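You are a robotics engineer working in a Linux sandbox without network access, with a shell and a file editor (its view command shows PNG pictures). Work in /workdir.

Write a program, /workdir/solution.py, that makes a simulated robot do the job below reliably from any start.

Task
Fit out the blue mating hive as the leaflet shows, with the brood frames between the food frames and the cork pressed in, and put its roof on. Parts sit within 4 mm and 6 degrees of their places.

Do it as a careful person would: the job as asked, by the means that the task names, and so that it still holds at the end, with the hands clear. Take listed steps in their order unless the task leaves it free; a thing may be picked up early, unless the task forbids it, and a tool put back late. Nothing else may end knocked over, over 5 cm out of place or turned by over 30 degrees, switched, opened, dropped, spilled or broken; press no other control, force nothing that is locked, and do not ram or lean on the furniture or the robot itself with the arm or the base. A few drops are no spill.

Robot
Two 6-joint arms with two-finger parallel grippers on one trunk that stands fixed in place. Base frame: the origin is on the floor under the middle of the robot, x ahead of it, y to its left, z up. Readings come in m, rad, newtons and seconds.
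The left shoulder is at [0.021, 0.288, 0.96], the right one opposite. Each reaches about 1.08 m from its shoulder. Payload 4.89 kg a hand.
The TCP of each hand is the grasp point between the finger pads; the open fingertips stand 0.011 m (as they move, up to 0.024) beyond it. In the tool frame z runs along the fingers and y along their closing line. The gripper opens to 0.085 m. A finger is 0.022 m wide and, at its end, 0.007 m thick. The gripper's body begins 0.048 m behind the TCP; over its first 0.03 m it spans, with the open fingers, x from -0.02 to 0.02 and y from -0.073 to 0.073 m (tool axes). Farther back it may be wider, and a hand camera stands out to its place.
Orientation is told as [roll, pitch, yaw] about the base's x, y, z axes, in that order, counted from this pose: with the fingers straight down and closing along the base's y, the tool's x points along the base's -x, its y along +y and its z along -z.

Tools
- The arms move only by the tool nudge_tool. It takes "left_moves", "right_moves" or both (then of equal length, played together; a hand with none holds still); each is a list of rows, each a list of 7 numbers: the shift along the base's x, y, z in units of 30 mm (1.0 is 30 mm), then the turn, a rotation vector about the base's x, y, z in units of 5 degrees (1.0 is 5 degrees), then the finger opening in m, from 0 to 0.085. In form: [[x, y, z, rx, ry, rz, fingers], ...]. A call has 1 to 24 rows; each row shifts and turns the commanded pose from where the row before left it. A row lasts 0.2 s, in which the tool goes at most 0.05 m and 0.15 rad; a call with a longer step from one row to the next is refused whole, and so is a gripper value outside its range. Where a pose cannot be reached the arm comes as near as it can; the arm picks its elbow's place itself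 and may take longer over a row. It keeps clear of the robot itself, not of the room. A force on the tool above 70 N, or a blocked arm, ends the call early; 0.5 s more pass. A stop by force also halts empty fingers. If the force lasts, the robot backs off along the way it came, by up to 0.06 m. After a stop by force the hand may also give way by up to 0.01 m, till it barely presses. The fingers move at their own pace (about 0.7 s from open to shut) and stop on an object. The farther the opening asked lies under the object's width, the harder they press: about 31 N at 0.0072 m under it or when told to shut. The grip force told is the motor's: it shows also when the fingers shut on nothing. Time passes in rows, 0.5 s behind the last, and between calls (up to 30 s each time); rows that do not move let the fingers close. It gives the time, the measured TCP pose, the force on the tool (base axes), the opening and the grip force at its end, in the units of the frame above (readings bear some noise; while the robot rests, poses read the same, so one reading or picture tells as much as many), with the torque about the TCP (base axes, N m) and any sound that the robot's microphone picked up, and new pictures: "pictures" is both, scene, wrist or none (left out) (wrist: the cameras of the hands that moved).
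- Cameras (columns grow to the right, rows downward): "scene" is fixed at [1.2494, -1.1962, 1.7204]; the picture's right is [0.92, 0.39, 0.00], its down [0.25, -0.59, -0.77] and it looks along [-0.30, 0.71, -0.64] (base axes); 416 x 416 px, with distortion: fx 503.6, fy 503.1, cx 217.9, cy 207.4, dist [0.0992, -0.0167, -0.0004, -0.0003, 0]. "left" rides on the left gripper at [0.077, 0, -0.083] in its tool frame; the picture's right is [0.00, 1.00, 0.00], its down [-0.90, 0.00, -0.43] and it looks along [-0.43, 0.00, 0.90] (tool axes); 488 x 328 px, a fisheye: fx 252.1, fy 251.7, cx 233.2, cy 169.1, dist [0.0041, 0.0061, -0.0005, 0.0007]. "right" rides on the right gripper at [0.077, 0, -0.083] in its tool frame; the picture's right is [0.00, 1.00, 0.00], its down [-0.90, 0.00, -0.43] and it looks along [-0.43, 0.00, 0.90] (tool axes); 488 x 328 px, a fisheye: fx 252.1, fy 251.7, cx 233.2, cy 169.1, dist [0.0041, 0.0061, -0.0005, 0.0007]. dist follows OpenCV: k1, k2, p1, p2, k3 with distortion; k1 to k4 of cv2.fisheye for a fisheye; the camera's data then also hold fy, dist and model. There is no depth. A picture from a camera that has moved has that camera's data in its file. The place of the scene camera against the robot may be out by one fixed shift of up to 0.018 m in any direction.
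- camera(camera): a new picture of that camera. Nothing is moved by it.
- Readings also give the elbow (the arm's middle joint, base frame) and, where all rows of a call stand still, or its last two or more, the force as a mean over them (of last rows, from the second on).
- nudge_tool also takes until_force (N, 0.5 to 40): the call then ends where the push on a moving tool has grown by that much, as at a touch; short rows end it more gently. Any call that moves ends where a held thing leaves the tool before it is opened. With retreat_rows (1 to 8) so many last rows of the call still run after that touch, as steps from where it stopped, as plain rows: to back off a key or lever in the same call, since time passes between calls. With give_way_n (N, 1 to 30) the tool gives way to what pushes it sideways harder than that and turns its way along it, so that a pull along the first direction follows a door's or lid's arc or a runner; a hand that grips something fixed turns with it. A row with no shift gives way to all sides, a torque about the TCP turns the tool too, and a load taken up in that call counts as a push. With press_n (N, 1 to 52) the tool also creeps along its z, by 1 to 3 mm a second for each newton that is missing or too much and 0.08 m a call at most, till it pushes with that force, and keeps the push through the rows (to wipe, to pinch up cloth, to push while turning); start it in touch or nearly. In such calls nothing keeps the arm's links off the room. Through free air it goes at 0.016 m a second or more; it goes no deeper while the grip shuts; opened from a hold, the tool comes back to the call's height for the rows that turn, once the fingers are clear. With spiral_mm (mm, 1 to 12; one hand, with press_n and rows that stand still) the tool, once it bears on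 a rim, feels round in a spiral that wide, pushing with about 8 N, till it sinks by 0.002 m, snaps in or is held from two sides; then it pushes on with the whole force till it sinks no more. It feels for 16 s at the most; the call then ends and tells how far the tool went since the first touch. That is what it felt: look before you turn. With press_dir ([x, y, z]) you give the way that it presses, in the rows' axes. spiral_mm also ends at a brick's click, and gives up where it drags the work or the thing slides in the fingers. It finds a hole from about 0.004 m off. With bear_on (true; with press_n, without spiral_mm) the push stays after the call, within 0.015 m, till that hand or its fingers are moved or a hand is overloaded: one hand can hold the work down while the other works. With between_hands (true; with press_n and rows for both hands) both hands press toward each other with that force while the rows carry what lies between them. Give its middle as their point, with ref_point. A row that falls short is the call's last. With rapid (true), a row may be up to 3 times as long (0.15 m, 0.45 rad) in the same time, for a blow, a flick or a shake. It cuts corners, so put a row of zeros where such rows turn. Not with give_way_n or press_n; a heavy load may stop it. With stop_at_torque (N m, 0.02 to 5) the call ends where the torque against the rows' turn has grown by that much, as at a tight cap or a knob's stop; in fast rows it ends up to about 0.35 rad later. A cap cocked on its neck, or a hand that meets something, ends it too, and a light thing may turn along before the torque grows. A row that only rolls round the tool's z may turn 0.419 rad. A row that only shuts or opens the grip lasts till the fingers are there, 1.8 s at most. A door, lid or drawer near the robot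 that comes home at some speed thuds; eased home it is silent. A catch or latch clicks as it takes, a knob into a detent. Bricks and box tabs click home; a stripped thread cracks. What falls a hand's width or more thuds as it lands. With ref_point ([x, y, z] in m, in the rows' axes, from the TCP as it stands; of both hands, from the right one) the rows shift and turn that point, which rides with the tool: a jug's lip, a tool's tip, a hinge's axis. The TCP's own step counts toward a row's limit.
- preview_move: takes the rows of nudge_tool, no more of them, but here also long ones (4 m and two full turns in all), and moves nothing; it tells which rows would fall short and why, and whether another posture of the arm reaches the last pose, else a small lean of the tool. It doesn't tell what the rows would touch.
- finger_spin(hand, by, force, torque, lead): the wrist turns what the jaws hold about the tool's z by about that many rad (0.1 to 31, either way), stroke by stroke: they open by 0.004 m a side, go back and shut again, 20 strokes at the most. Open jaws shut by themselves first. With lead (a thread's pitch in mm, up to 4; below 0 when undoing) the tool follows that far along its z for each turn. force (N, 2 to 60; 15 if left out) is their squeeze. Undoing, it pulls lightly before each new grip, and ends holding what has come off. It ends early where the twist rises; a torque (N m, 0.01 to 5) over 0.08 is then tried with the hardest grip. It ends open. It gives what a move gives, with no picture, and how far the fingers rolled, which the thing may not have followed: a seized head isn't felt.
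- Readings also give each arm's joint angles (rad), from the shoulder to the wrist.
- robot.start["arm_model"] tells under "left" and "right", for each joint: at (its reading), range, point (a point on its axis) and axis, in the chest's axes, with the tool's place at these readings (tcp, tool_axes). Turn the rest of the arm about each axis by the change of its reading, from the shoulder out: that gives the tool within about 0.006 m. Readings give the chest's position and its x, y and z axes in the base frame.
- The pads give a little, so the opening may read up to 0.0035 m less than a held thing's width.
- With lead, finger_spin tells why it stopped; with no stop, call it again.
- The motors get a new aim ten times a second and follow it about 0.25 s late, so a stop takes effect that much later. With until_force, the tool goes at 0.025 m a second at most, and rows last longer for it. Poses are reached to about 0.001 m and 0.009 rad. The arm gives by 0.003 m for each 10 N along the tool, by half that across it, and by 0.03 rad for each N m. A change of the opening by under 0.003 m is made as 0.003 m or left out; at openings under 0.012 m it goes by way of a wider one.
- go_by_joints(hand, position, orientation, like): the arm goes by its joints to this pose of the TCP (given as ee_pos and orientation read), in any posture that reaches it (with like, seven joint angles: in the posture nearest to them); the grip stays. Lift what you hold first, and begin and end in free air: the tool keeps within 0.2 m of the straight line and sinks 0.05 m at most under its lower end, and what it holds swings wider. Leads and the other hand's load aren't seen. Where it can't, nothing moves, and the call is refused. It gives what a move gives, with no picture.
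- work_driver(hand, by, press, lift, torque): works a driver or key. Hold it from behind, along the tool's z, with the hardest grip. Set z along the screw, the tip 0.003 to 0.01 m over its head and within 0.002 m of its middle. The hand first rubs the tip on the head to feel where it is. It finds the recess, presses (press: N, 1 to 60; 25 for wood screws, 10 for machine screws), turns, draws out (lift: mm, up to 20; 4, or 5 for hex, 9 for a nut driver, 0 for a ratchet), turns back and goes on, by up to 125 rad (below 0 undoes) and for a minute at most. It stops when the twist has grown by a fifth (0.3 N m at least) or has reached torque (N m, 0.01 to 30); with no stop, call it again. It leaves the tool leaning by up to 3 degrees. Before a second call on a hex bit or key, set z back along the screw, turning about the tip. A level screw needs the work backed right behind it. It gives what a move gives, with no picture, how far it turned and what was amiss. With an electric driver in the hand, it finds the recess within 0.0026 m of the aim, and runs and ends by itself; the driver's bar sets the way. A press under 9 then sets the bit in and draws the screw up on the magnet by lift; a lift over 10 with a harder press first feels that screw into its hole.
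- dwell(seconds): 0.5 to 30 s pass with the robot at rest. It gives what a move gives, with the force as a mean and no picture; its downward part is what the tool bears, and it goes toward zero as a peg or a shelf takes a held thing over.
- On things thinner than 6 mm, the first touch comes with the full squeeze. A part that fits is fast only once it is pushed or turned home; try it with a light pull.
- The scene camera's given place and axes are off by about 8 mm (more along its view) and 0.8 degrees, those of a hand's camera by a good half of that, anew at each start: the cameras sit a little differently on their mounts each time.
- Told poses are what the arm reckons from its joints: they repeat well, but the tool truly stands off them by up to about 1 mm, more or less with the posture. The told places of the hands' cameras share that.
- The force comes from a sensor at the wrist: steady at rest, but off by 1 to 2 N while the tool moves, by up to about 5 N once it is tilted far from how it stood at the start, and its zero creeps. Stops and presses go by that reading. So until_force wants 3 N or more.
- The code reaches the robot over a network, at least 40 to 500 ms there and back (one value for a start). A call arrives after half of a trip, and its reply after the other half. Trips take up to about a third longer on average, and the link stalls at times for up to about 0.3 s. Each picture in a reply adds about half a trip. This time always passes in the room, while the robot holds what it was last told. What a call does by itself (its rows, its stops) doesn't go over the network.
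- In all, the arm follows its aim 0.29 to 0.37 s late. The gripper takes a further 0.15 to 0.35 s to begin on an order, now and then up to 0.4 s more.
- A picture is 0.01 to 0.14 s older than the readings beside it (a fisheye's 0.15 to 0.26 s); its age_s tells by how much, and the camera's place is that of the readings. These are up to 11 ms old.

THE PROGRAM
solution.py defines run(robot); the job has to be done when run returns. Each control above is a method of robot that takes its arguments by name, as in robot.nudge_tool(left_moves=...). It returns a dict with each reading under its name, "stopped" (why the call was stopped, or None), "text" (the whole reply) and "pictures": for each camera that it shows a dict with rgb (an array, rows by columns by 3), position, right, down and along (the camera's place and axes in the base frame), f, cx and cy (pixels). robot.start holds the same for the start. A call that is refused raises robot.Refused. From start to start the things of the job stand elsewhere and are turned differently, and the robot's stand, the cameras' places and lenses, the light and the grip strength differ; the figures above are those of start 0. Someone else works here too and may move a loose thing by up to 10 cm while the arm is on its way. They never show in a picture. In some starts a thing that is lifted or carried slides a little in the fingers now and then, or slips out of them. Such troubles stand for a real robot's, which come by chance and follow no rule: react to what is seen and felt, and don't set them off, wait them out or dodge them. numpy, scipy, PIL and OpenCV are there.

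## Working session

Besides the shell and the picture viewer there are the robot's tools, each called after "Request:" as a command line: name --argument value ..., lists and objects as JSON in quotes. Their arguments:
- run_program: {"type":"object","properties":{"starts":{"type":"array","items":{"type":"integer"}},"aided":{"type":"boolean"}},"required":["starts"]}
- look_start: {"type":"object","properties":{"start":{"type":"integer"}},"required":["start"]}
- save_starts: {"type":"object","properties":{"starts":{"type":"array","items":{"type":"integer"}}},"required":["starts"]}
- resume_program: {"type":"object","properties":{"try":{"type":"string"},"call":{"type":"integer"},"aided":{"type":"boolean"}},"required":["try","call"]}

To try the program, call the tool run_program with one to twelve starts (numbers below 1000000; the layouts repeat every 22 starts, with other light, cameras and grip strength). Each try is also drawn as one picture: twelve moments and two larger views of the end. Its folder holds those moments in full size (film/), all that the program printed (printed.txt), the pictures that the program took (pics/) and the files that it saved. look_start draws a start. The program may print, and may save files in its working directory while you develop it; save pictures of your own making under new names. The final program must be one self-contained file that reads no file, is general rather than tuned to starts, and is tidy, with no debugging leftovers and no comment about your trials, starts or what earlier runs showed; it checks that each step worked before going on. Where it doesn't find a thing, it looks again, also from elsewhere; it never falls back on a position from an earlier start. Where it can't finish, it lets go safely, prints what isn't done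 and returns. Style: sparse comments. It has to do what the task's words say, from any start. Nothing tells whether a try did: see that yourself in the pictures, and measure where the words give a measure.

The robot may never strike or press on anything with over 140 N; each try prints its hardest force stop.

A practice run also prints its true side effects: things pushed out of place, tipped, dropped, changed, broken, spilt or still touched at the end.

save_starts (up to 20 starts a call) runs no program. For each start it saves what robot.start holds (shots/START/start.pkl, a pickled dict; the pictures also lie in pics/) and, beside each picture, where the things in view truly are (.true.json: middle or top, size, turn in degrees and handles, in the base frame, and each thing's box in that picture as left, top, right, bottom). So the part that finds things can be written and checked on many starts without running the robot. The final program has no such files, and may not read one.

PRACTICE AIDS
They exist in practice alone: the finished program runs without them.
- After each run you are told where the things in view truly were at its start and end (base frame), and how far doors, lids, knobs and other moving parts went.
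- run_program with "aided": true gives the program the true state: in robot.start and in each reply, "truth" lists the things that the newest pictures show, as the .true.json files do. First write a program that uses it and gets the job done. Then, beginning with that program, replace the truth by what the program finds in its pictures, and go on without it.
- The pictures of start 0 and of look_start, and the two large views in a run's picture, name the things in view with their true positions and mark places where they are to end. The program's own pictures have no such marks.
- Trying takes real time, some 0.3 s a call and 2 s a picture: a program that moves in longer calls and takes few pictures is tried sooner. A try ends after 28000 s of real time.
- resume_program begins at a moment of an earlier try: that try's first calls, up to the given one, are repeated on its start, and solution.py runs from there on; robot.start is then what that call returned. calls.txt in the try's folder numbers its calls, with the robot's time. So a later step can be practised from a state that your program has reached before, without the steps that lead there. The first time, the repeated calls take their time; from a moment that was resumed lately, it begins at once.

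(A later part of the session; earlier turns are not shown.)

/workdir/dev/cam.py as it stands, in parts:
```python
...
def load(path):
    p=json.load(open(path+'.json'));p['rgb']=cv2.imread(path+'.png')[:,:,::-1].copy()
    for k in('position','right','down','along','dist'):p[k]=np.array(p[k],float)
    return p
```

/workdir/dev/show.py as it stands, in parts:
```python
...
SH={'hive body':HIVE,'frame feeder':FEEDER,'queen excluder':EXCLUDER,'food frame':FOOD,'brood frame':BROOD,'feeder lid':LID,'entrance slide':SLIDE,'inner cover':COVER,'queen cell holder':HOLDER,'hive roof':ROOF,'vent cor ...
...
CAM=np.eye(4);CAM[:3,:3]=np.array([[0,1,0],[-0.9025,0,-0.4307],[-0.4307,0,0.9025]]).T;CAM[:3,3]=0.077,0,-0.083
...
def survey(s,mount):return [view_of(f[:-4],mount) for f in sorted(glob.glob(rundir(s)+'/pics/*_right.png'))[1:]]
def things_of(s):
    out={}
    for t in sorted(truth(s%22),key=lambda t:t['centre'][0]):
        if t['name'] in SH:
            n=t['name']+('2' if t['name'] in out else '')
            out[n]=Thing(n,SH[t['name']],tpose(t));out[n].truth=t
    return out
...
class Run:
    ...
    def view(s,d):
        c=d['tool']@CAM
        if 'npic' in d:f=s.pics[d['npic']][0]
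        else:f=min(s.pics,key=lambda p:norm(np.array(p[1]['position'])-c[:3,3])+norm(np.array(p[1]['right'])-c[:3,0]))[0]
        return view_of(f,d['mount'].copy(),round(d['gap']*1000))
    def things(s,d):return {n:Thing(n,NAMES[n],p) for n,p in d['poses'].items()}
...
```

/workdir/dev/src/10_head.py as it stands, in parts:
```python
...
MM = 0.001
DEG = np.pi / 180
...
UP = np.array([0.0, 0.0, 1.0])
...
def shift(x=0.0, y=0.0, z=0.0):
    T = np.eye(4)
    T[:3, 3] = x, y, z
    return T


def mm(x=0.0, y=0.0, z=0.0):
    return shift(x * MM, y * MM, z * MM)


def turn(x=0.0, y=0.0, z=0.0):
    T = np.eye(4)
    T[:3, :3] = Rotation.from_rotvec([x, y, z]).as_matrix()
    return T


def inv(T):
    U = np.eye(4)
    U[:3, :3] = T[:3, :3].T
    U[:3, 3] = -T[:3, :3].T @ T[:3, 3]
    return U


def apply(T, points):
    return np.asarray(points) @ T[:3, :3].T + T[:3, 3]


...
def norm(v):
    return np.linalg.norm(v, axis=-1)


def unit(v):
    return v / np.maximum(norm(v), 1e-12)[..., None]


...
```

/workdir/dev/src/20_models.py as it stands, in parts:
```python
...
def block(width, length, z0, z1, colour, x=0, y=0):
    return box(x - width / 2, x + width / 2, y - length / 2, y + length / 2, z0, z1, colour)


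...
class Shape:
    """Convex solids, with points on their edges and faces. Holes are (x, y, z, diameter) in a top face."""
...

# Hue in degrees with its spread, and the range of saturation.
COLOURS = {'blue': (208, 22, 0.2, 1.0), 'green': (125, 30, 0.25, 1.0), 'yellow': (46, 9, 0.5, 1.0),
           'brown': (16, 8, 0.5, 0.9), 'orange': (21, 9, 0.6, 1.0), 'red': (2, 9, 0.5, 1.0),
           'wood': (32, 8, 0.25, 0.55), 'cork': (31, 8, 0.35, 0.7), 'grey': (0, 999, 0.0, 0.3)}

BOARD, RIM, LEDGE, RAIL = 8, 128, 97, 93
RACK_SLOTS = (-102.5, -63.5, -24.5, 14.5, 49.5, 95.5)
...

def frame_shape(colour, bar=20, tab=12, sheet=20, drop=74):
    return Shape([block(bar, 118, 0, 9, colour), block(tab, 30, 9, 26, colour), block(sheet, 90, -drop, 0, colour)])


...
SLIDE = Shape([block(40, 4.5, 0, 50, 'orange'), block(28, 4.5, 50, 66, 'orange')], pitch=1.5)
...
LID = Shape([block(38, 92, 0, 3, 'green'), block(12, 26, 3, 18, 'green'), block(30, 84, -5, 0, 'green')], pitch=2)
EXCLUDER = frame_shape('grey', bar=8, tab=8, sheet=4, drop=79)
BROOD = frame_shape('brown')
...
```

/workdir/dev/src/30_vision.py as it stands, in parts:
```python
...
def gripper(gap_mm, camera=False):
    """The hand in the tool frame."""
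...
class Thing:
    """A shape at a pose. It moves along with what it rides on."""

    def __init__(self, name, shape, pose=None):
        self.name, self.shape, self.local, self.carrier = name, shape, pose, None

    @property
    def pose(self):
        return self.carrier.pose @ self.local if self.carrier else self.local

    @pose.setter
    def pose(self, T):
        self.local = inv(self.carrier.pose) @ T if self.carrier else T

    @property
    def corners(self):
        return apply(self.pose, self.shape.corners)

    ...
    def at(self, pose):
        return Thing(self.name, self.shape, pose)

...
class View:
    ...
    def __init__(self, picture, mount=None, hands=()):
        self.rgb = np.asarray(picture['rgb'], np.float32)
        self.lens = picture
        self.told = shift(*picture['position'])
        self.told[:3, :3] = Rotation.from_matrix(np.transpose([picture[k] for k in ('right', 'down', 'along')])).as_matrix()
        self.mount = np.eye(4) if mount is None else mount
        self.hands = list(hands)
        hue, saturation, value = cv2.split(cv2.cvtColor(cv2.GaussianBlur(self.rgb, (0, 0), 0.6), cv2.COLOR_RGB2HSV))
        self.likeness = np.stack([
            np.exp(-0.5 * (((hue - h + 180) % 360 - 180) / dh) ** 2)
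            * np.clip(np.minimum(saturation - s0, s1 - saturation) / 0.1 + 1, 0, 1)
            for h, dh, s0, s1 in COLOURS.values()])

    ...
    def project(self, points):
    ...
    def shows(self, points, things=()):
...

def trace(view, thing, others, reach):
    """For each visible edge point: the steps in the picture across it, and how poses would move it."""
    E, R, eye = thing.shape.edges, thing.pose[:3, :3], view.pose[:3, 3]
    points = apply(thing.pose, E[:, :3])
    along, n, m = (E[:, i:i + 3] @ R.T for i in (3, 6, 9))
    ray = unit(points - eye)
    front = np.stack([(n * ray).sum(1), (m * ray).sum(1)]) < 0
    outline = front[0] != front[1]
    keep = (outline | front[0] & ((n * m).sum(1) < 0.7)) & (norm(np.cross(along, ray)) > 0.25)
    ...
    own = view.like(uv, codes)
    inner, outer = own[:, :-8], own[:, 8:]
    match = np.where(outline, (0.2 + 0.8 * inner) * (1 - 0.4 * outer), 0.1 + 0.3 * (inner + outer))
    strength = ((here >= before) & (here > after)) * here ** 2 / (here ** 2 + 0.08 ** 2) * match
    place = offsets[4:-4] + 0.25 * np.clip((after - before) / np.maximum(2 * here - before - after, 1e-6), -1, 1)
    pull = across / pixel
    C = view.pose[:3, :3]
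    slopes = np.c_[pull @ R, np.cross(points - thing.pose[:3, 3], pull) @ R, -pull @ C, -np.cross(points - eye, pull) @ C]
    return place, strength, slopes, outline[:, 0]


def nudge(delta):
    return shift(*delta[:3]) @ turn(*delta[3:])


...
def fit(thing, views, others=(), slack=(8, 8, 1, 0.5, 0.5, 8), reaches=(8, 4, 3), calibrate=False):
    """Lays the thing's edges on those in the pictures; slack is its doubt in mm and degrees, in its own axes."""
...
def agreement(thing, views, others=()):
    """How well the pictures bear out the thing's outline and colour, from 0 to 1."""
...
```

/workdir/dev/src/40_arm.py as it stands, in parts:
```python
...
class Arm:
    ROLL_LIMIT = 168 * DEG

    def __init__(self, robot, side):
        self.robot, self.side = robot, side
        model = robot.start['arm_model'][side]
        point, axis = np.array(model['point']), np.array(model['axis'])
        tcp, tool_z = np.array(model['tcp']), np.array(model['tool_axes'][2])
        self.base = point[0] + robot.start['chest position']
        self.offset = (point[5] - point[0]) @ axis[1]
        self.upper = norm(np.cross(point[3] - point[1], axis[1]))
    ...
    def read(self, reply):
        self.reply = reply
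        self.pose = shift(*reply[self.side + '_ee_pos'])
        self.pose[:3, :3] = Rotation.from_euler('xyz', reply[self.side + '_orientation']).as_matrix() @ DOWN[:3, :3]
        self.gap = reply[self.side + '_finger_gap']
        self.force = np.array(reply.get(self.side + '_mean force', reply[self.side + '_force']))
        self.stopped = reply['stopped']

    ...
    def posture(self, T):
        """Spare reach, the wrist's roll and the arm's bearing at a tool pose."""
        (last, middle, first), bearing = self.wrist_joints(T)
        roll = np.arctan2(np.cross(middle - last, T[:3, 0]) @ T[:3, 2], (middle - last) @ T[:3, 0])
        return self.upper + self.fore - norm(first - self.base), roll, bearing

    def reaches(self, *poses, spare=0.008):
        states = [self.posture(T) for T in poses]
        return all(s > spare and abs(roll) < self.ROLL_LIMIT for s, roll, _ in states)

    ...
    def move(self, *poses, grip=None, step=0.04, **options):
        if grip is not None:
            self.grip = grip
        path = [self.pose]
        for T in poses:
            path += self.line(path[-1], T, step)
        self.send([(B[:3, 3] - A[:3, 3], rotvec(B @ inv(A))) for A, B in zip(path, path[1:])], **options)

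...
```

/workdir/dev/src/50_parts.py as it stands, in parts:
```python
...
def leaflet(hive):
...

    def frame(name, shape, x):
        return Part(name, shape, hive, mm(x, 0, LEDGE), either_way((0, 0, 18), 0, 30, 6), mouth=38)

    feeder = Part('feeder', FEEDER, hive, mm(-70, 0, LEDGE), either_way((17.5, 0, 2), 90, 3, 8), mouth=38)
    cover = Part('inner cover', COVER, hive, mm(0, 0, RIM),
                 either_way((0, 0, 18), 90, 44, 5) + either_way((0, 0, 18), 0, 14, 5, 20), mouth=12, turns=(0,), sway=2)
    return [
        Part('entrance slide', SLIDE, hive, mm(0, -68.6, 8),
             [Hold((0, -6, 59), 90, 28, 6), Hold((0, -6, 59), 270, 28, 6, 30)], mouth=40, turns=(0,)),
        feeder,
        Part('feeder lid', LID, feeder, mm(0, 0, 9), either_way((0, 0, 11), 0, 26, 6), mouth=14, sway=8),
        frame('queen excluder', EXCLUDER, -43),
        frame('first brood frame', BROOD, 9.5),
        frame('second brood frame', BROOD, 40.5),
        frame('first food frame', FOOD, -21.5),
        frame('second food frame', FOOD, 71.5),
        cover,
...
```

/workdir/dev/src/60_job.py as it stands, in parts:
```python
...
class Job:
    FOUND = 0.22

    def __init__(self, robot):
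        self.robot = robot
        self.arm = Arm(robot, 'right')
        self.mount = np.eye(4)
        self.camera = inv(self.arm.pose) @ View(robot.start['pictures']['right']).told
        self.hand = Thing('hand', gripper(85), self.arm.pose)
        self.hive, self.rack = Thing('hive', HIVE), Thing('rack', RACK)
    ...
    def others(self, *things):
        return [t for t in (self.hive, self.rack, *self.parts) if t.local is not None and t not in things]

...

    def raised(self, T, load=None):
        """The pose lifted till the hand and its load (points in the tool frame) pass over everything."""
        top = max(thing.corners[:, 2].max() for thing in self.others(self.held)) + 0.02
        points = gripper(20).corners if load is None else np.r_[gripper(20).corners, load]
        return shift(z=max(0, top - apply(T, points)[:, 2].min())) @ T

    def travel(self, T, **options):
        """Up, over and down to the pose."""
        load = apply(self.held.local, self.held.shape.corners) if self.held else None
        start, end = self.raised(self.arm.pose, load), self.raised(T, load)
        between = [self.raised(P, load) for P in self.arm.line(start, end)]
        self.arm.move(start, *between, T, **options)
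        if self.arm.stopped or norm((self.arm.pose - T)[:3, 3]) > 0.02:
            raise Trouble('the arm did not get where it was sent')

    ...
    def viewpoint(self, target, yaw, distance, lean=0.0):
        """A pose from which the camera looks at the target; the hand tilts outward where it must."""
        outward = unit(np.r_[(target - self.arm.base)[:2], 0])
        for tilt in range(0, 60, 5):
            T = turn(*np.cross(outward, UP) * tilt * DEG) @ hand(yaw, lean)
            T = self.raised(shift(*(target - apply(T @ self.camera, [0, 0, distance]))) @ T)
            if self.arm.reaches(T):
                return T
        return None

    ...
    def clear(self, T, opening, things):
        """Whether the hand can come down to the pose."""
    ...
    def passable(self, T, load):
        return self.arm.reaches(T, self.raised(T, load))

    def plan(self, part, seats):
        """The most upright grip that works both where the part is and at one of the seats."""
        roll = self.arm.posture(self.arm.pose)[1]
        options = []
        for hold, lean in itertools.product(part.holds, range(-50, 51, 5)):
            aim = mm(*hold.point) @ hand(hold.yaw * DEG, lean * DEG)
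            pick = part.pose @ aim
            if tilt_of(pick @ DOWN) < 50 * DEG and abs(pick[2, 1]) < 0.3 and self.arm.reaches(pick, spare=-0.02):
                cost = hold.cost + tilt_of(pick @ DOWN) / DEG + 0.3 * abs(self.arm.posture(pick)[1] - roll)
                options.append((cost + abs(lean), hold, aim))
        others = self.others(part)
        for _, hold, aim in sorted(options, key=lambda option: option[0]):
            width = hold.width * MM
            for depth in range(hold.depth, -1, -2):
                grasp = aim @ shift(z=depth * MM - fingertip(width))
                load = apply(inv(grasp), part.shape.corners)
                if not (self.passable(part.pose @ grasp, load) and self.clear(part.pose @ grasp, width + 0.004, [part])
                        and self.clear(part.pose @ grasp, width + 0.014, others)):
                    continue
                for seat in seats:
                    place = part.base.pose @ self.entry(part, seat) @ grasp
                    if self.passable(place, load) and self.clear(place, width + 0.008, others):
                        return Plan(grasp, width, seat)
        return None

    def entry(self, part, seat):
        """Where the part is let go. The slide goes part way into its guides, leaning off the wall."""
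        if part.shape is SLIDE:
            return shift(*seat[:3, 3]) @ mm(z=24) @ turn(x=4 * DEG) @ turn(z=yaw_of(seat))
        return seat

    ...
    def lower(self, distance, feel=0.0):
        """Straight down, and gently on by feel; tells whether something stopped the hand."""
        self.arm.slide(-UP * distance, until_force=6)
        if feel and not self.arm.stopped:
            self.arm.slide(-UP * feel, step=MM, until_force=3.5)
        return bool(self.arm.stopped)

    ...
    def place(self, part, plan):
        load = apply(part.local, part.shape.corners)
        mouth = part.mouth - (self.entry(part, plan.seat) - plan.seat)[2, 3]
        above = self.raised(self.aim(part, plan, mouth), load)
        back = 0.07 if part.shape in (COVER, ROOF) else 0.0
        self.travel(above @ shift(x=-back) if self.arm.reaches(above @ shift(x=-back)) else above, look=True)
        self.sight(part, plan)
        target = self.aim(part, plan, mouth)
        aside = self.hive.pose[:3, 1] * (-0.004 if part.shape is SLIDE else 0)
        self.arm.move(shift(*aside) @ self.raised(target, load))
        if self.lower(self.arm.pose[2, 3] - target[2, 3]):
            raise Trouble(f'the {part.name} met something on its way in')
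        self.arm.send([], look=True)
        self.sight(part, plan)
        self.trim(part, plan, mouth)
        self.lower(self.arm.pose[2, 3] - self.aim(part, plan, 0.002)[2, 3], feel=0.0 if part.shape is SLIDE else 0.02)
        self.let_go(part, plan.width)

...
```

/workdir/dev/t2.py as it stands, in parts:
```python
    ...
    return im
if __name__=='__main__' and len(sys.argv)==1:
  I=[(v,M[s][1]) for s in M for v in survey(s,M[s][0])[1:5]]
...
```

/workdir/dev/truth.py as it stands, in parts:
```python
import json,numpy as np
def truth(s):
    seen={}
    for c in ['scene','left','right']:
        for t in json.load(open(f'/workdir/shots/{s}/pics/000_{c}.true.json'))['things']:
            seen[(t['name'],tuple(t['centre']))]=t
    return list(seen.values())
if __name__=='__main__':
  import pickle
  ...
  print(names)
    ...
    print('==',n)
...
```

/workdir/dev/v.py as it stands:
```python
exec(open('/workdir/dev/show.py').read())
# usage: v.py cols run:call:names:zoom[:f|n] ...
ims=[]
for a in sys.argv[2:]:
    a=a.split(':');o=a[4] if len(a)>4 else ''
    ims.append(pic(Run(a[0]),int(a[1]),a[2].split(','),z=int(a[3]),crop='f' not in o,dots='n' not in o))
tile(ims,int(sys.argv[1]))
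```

```bash
cd /workdir && python3 dev/v.py 3 013_start14:88:"first brood":2 013_start14:125:"first food":2 013_start14:135:"second food":3 013_start15:8:slide:4 013_start14:11:slide:4 013_start14:22:slide:3
```

```text
(no output)
```

View /workdir/view/m.png

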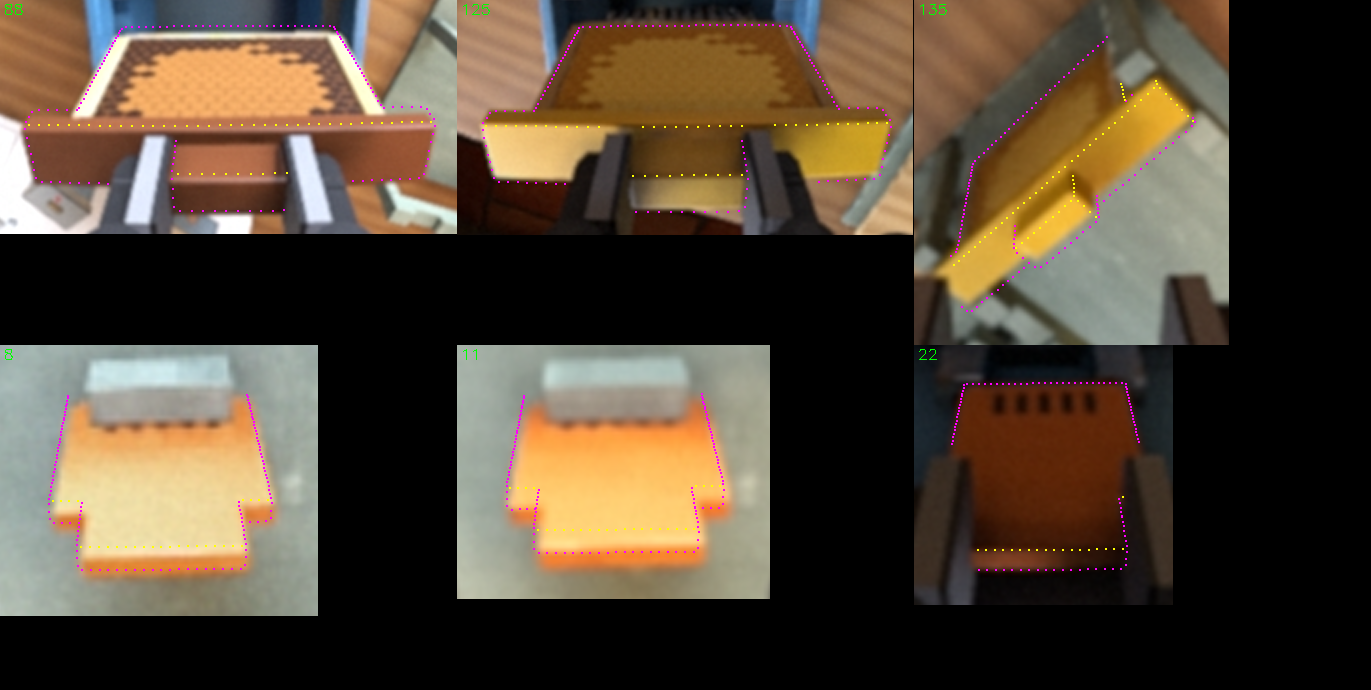

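```bash
cd /workdir && cat > dev/t7.py <<'EOF'
exec(open('/workdir/dev/show.py').read())
M=pickle.load(open('/workdir/dev/mounts.pkl','rb'));F=pickle.load(open('/workdir/dev/fits.pkl','rb'))
S={}
def add(v,T):
    hsv=cv2.cvtColor(cv2.GaussianBlur(v.rgb,(0,0),.6),cv2.COLOR_RGB2HSV)
    for n,t in T.items():
        if norm(t.pose[:3,3]-v.pose[:3,3])>.45:continue
        sk=t.shape.skin[::2];P=apply(t.pose,sk[:,:3]);N=sk[:,3:6]@t.pose[:3,:3].T;k=(N*unit(v.pose[:3,3]-P)).sum(1)>.3
        k[k]=v.shows(P[k],list(T.values()))
        if not k.any():continue
        uv=np.rint(v.project(P[k])).astype(int);c=hsv[uv[:,1],uv[:,0]];nm=[a for a,b in SH.items() if b is t.shape][0]
        code=sk[k,6].astype(int)+100*((sk[k,2]<0)&('frame' in nm and nm[-5:]=='frame'))
        for cd in set(code):S.setdefault((nm,list(COLOURS)[cd%100]+'-body'*(cd>99)),[]).append(c[code==cd])
for s in M:
    T=things_of(s)
    for n in T:T[n].pose=F[s][n]
    for v in survey(s,M[s][0]):add(v,T)
for pat in('013_start14','013_start15','013_start0','012_start15'):
    r=Run(pat)
    for d in {d['call']:d for d in r.dumps}.values():add(r.view(d),r.things(d))
for k,a in sorted(S.items()):
    a=np.concatenate(a);h0=COLOURS[k[1].split('-')[0]][0];h=(a[:,0]-h0+180)%360-180+h0;q=[3,15,50,85,97];b=a[:,2]>215
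    print(f'{k[0][-12:]:12} {k[1]:11}',np.percentile(h,q).round(0),np.percentile(a[:,1],q).round(2),np.percentile(a[:,2],[3,50,97]).round(0),'| bright',round(b.mean(),2),*( (np.percentile(h[b],[10,90]).round(0),np.percentile(a[b,1],[10,90]).round(2)) if b.any() else ()))
EOF
python3 dev/t7.py
```

```text
Traceback (most recent call last):
  File "/workdir/dev/t7.py", line 17, in <module>
    for v in survey(s,M[s][0]):add(v,T)
                               ~~~^^^^^
  File "/workdir/dev/t7.py", line 13, in add
    for cd in set(code):S.setdefault((nm,list(COLOURS)[cd%100]+'-body'*(cd>99)),[]).append(c[code==cd])
                                                               ~~~~~~~^^~~~~~~
TypeError: can't multiply sequence by non-int of type 'numpy.bool'
```

```bash
cd /workdir && sed -i "s/'-body'\*(cd>99)/'-body'*int(cd>99)/" dev/t7.py && python3 dev/t7.py
```

```text
brood frame  brown       [13. 17. 18. 20. 26.] [0.33 0.52 0.61 0.68 0.76] [ 33.  99. 155.] | bright 0.0 [27. 35.] [0.43 0.58]
brood frame  brown-body  [-24.  18.  26.  40.  83.] [0.07 0.22 0.5  0.67 0.82] [ 16.  57. 254.] | bright 0.15 [30. 78.] [0.07 0.57]
trance slide orange      [17. 21. 27. 41. 53.] [0.22 0.35 0.6  0.8  0.89] [ 64. 217. 255.] | bright 0.51 [26. 48.] [0.31 0.68]
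feeder lid   green       [ 95. 119. 132. 142. 166.] [0.17 0.33 0.43 0.5  0.55] [ 53. 158. 252.] | bright 0.16 [135. 174.] [0.13 0.5 ]
food frame   yellow      [35. 38. 41. 46. 53.] [0.54 0.67 0.8  0.88 0.95] [ 75. 217. 255.] | bright 0.51 [39. 51.] [0.6  0.85]
food frame   yellow-body [22. 30. 37. 45. 60.] [0.11 0.36 0.71 0.82 0.91] [ 37. 108. 254.] | bright 0.13 [37. 61.] [0.08 0.77]
frame feeder green       [ 92. 111. 125. 138. 160.] [0.3  0.4  0.49 0.69 0.85] [ 14.  71. 180.] | bright 0.01 [134. 151.] [0.07 0.53]
frame rack   grey        [ 25.  48.  82. 150. 171.] [0.06 0.07 0.1  0.19 0.42] [ 67. 154. 227.] | bright 0.05 [-169.  175.] [0.05 0.52]
hive body    blue        [195. 206. 210. 215. 261.] [0.07 0.27 0.56 0.72 0.84] [ 23.  77. 248.] | bright 0.07 [196. 211.] [0.34 0.61]
hive body    grey        [-155. -149. -144.  -67.   21.] [0.05 0.11 0.31 0.49 0.65] [ 26.  83. 171.] | bright 0.0 [-145. -145.] [0.15 0.15]
hive roof    grey        [-132.    9.   24.   30.   54.] [0.   0.05 0.19 0.29 0.35] [ 81. 128. 255.] | bright 0.11 [-161.  100.] [0.   0.07]
hive roof    wood        [28. 30. 34. 42. 52.] [0.17 0.27 0.37 0.47 0.51] [120. 221. 255.] | bright 0.56 [31. 47.] [0.23 0.47]
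inner cover  wood        [28. 30. 32. 36. 42.] [0.29 0.36 0.42 0.48 0.55] [153. 220. 255.] | bright 0.56 [30. 39.] [0.33 0.48]
 cell holder red         [-1.  1.  4. 12. 21.] [0.38 0.55 0.67 0.76 0.83] [ 76. 192. 254.] | bright 0.37 [0. 7.] [0.54 0.71]
een excluder grey        [-168. -150.   16.  103.  164.] [0.01 0.03 0.09 0.2  0.34] [ 40. 118. 254.] | bright 0.16 [-162.   94.] [0.   0.14]
vent cork    cork        [28. 29. 31. 34. 39.] [0.3  0.41 0.48 0.56 0.6 ] [122. 225. 255.] | bright 0.62 [29. 35.] [0.41 0.56]
```

```bash
cd /workdir && python3 - <<'EOF'
s=open('dev/src/20_models.py').read()
a=s.index('# Hue in degrees');b=s.index('BOARD, RIM')
s=s[:a]+'''# Ranges of hue (degrees) and saturation, and how much the colour pales in glare.
COLOURS = {'blue': (198, 222, 0.22, 1, 0), 'green': (105, 150, 0.28, 1, 1), 'yellow': (34, 53, 0.52, 1, 0),
           'brown': (12, 22, 0.38, 0.8, 0), 'orange': (15, 26, 0.62, 1, 1), 'red': (-5, 9, 0.48, 1, 0),
           'wood': (29, 38, 0.27, 0.5, 0.5), 'cork': (28, 37, 0.35, 0.6, 0.2), 'comb': (15, 70, 0, 1, 0),
           'grey': (0, 360, 0, 0.3, 0)}

'''+s[b:]
s=s.replace("""def frame_shape(colour, bar=20, tab=12, sheet=20, drop=74):
    return Shape([block(bar, 118, 0, 9, colour), block(tab, 30, 9, 26, colour), block(sheet, 90, -drop, 0, colour)])""",
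"""def frame_shape(colour, filling='comb', bar=20, tab=12, sheet=16, drop=74):
    return Shape([block(bar, 118, 0, 9, colour), block(tab, 30, 9, 26, colour), block(sheet, 90, -drop, 0, filling)])""")
s=s.replace("frame_shape('grey', bar","frame_shape('grey', 'grey', bar")
open('dev/src/20_models.py','w').write(s)
s=open('dev/src/30_vision.py').read()
a=s.index('        self.likeness = ');b=s.index('    @property\n    def pose(self):\n        return self.told')
s=s[:a]+'''        glare = np.clip((value - 195) / 45, 0, 1)
        likeness = []
        for h0, h1, s0, s1, pales in COLOURS.values():
            h1, s0 = h1 + 22 * pales * glare, s0 * (1 - 0.55 * pales * glare)
            off_hue = np.maximum(abs((hue - (h0 + h1) / 2 + 180) % 360 - 180) - (h1 - h0) / 2, 0)
            off_saturation = np.maximum(np.maximum(s0 - saturation, saturation - s1), 0)
            likeness.append(np.exp(-(off_hue / (3 + 0.12 * (h1 - h0))) ** 2 - (off_saturation / 0.08) ** 2))
        self.likeness = np.array(likeness, np.float32)

'''+s[b:]
open('dev/src/30_vision.py','w').write(s)

s=open('dev/src/60_job.py').read()
a=s.index('    def raised(');b=s.index('    def travel(')
s=s[:a]+'''    def lifted(self, T, load=None):
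        """The pose lifted till the hand and its load (points in the tool frame) pass over everything."""
        top = max(thing.corners[:, 2].max() for thing in self.others(self.held)) + 0.02
        points = gripper(20).corners if load is None else np.r_[gripper(20).corners, load]
        return shift(z=max(0, top - apply(T, points)[:, 2].min())) @ T

    def raised(self, T, load=None):
        """The same, but tilted outward a little where the arm would fall short up there."""
        axis = np.cross(unit(np.r_[(T[:3, 3] - self.arm.base)[:2], 0]), UP)
        for tilt in range(0, 15, 2):
            P = self.lifted(shift(*T[:3, 3]) @ turn(*axis * tilt * DEG) @ shift(*-T[:3, 3]) @ T, load)
            if self.arm.posture(P)[0] > Arm.SPARE:
                break
        return P

'''+s[b:]
s=s.replace("T = self.raised(shift(*(target - apply","T = self.lifted(shift(*(target - apply")
s=s.replace("return self.arm.reaches(T, self.raised(T, load))","return self.arm.reaches(T, shift(z=0.02) @ T, self.raised(T, load))")
s=s.replace("itertools.product(part.holds, range(-50, 51, 5))","itertools.product(part.holds, (-2, 2, *range(-50, 51, 5)))")
s=s.replace("""                    if self.passable(place, load) and self.clear(place, width + 0.008, others):""","""                    straight = part.shape is SLIDE or self.arm.reaches(self.lifted(place, load))
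                    if straight and self.passable(place, load) and self.clear(place, width + 0.008, others):""")
s=s.replace("mm(z=24) @ turn(x=4 * DEG)","mm(z=26) @ turn(x=4 * DEG)")
s=s.replace("""        self.arm.move(shift(*aside) @ self.raised(target, load))
        if self.lower(self.arm.pose[2, 3] - target[2, 3]):""","""        self.arm.move(self.raised(shift(*aside * 3) @ target, load))
        self.arm.move(shift(*aside) @ target, step=0.02, until_force=6)
        if self.arm.stopped:""")
s=s.replace("    FOUND = 0.22","    FOUND = 0.15")
open('dev/src/60_job.py','w').write(s)
s=open('dev/src/40_arm.py').read()
s=s.replace("    ROLL_LIMIT = 168 * DEG\n","    ROLL_LIMIT = 170 * DEG\n    SPARE = 0.005\n").replace("spare=0.008","spare=SPARE")
open('dev/src/40_arm.py','w').write(s)
s=open('dev/src/50_parts.py').read()
s=s.replace("mm(0, -68.6, 8)","mm(0, -68.6, 10)").replace("mouth=40, turns=(0,)","mouth=38, turns=(0,)")
open('dev/src/50_parts.py','w').write(s)
s=open('dev/src/60_job.py').read()
s=s.replace("mm(z=26) @ turn(x=4 * DEG)","mm(z=24) @ turn(x=4 * DEG)")
open('dev/src/60_job.py','w').write(s)
EOF
cat > dev/dims.py <<'EOF'
exec(open('/workdir/dev/show.py').read())
src=open('/workdir/dev/src/30_vision.py').read();a=src.index('def trace');b=src.index('def nudge')
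exec(src[a:b].replace('def trace','def trace2').replace('return place, strength, slopes, outline[:, 0]','return place,strength,slopes,E[keep]'))
def dims(name,runs,maxd=.3,heldonly=False,fixed=()):
    items=[]
    for pat in runs:
        r=Run(pat)
        for d in {d['call']:d for d in r.dumps}.values():
            T=r.things(d);v=None
            for n,t in T.items():
                if not any(k==n or k in n and k!='feeder' for k in name) or heldonly and d['held']!=n:continue
                if norm(t.corners.mean(0)-(d['tool']@CAM)[:3,3])>maxd:continue
                v=v or r.view(d);O=[o for o in T.values() if o is not t]
                f=fit(t,[v],O,(3,3,2,1,1,1),(4,3,2));tr=trace2(v,f,O,3)
                if tr and len(tr[0])>50 and agreement(f,[v],O)>.12:items.append(tr)
    keys={}
    def key(p,n):
        ax=int(np.argmax(abs(n)));c=p[ax]*1000
        if abs(n[ax])<.999 or items_round and ax<2:return ('r',round(norm(p[:2])*2000)/2,1)
        return ('z',round(c,1),int(n[2])) if ax==2 else ('xy'[ax],round(abs(c) if sym[ax] else c,1),int(np.sign(c*n[ax])) if sym[ax] else int(n[ax]))
    items_round=t.shape.round and 0 or name[0] in('cork','holder');sym=(True,name[0]!='hive')
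    rows=[]
    for place,st,sl,E in items:
        ks=[[keys.setdefault(key(e[:3],e[i:i+3]),len(keys)) for i in(6,9)] for e in E];rows.append(np.array(ks))
    K=len(keys);x=np.zeros(K);J=[]
    for (place,st,sl,E),ks in zip(items,rows):
        D=np.zeros((len(E),K))
        for c,i in enumerate((6,9)):np.add.at(D,(np.arange(len(E)),ks[:,c]),(sl[:,:3]*E[:,i:i+3]).sum(1)*MM)
        J.append(D)
    dl=[np.zeros(6) for _ in items];pri=np.diag((np.r_[3,3,2,1,1,1]*np.repeat([MM,DEG],3))**-2)
    fx=np.array([1e4 if (k[0],k[1]) in fixed else .3 for k in keys])
    for width in np.geomspace(1.5,.7,8):
        H=np.diag(fx);g=np.zeros(K);keep=[]
        for (place,st,sl,E),D,d in zip(items,J,dl):
            w=st*np.exp(-.5*((place-(sl[:,:6]@d+D@x)[:,None])/width)**2);w/=(w.sum(1,keepdims=True)+.3)*(4*width)**2
            W=w.sum(1);b=(w*place).sum(1);A=sl[:,:6];Ai=np.linalg.inv(A.T*W@A+pri);B=A.T*W@D
            H+=D.T*W@D-B.T@Ai@B;g+=D.T@b-B.T@Ai@(A.T@b);keep.append((Ai,A.T@b,B))
        x=np.linalg.solve(H,g);dl=[Ai@(b-B@x) for Ai,b,B in keep]
    sd=np.sqrt(np.diag(np.linalg.inv(H)))
    print(name,len(items),'pics:',' '.join(f'{k[0]}{k[1]}{"+-"[k[2]<0]}->{k[1]+x[i]*k[2]:.1f}({sd[i]:.1f})' for k,i in sorted(keys.items()) if sd[i]<1))
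if __name__=='__main__':
  R=sys.argv[1].split(',')
  todo=sys.argv[2].split(',')
  FX={'brood':[('y',59),('z',26)],'food':[('y',59),('z',26)],'excluder':[('y',59),('z',26)],'slide':[('x',20),('z',66)],'feeder':[('x',19),('z',9),('y',59)],'lid':[('y',46),('z',18)],
    'hive':[('x',102),('z',128)],'cover':[('x',102),('y',66),('z',25)],'roof':[('y',75.5),('z',58)],'cork':[('r',15),('z',11)],'holder':[('r',10),('z',12)]}
  for n in todo:dims([n],R,fixed=FX[n],maxd=.35 if n in('hive','roof','cover') else .25)
EOF
python3 dev/dims.py 013_start14,012_start15,013_start15 brood,food,excluder,slide,feeder,lid,hive
```

```text
['brood'] 37 pics: x6.0+->5.9(0.1) x8.0+->8.4(0.3) x10.0+->10.0(0.1) y15.0+->14.5(0.1) y45.0+->45.9(0.2) y59.0+->59.0(0.0) z0.0-->1.3(0.3) z9.0+->8.8(0.2) z26.0+->26.0(0.0)
['food'] 19 pics: x6.0+->5.9(0.1) x8.0+->8.3(0.5) x10.0+->10.1(0.1) y15.0+->14.3(0.2) y45.0+->46.1(0.4) y59.0+->59.0(0.0) z0.0-->1.2(0.5) z9.0+->8.4(0.3) z26.0+->26.0(0.0)
['excluder'] 23 pics: x2.0+->2.3(0.3) x4.0+->4.2(0.1) y15.0+->14.8(0.2) y45.0+->44.9(0.3) y59.0+->59.0(0.0) z0.0-->1.8(0.4) z9.0+->8.9(0.3) z26.0+->26.0(0.0)
['slide'] 13 pics: x14.0+->14.0(0.2) x20.0+->20.0(0.0) y2.3+->1.9(0.1) z50.0+->50.2(0.6) z66.0+->66.0(0.0)
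['feeder'] 12 pics: x10.0+->10.0(0.2) x16.0-->15.8(0.1) x19.0+->19.0(0.0) y43.0-->42.8(0.2) y46.0+->46.2(0.2) y59.0+->59.0(0.0) z9.0+->9.0(0.0)
['lid'] 36 pics: x6.0+->6.1(0.1) x14.0+->14.0(0.2) x19.0+->18.9(0.1) x20.0+->20.1(0.1) y2.3+->1.9(0.1) y13.0+->12.8(0.1) y46.0+->46.0(0.0) z0.0-->0.1(0.4) z3.0+->3.2(0.3) z18.0+->18.0(0.0) z50.0+->50.4(0.9) z66.0+->66.4(0.8)
['hive'] 38 pics: x2.0-->1.9(0.3) x10.0+->9.6(0.3) x15.0-->14.9(0.5) x21.0-->20.8(0.3) x27.0+->27.4(0.6) x29.0+->29.3(0.3) x33.0-->32.9(0.3) x37.4+->36.7(0.3) x40.0+->40.4(0.4) x48.5-->48.9(0.4) x52.0-->51.3(0.4) x57.5+->57.8(0.3) x60.0+->60.4(0.4) x81.0-->81.2(0.5) x83.0-->82.2(0.5) x92.0-->92.2(0.1) x102.0+->102.0(0.0) y-92.0-->-92.2(0.5) y-74.5-->-74.8(0.7) y-66.0-->-66.0(0.4) y-60.0+->-60.2(0.4) y-51.0+->-50.2(0.4) y51.0-->50.1(0.4) y60.0-->60.2(0.4) y66.0+->66.0(0.4) z0.0-->-0.5(0.9) z97.0+->98.4(0.4) z104.0+->104.5(0.3) z128.0+->128.0(0.0)
```

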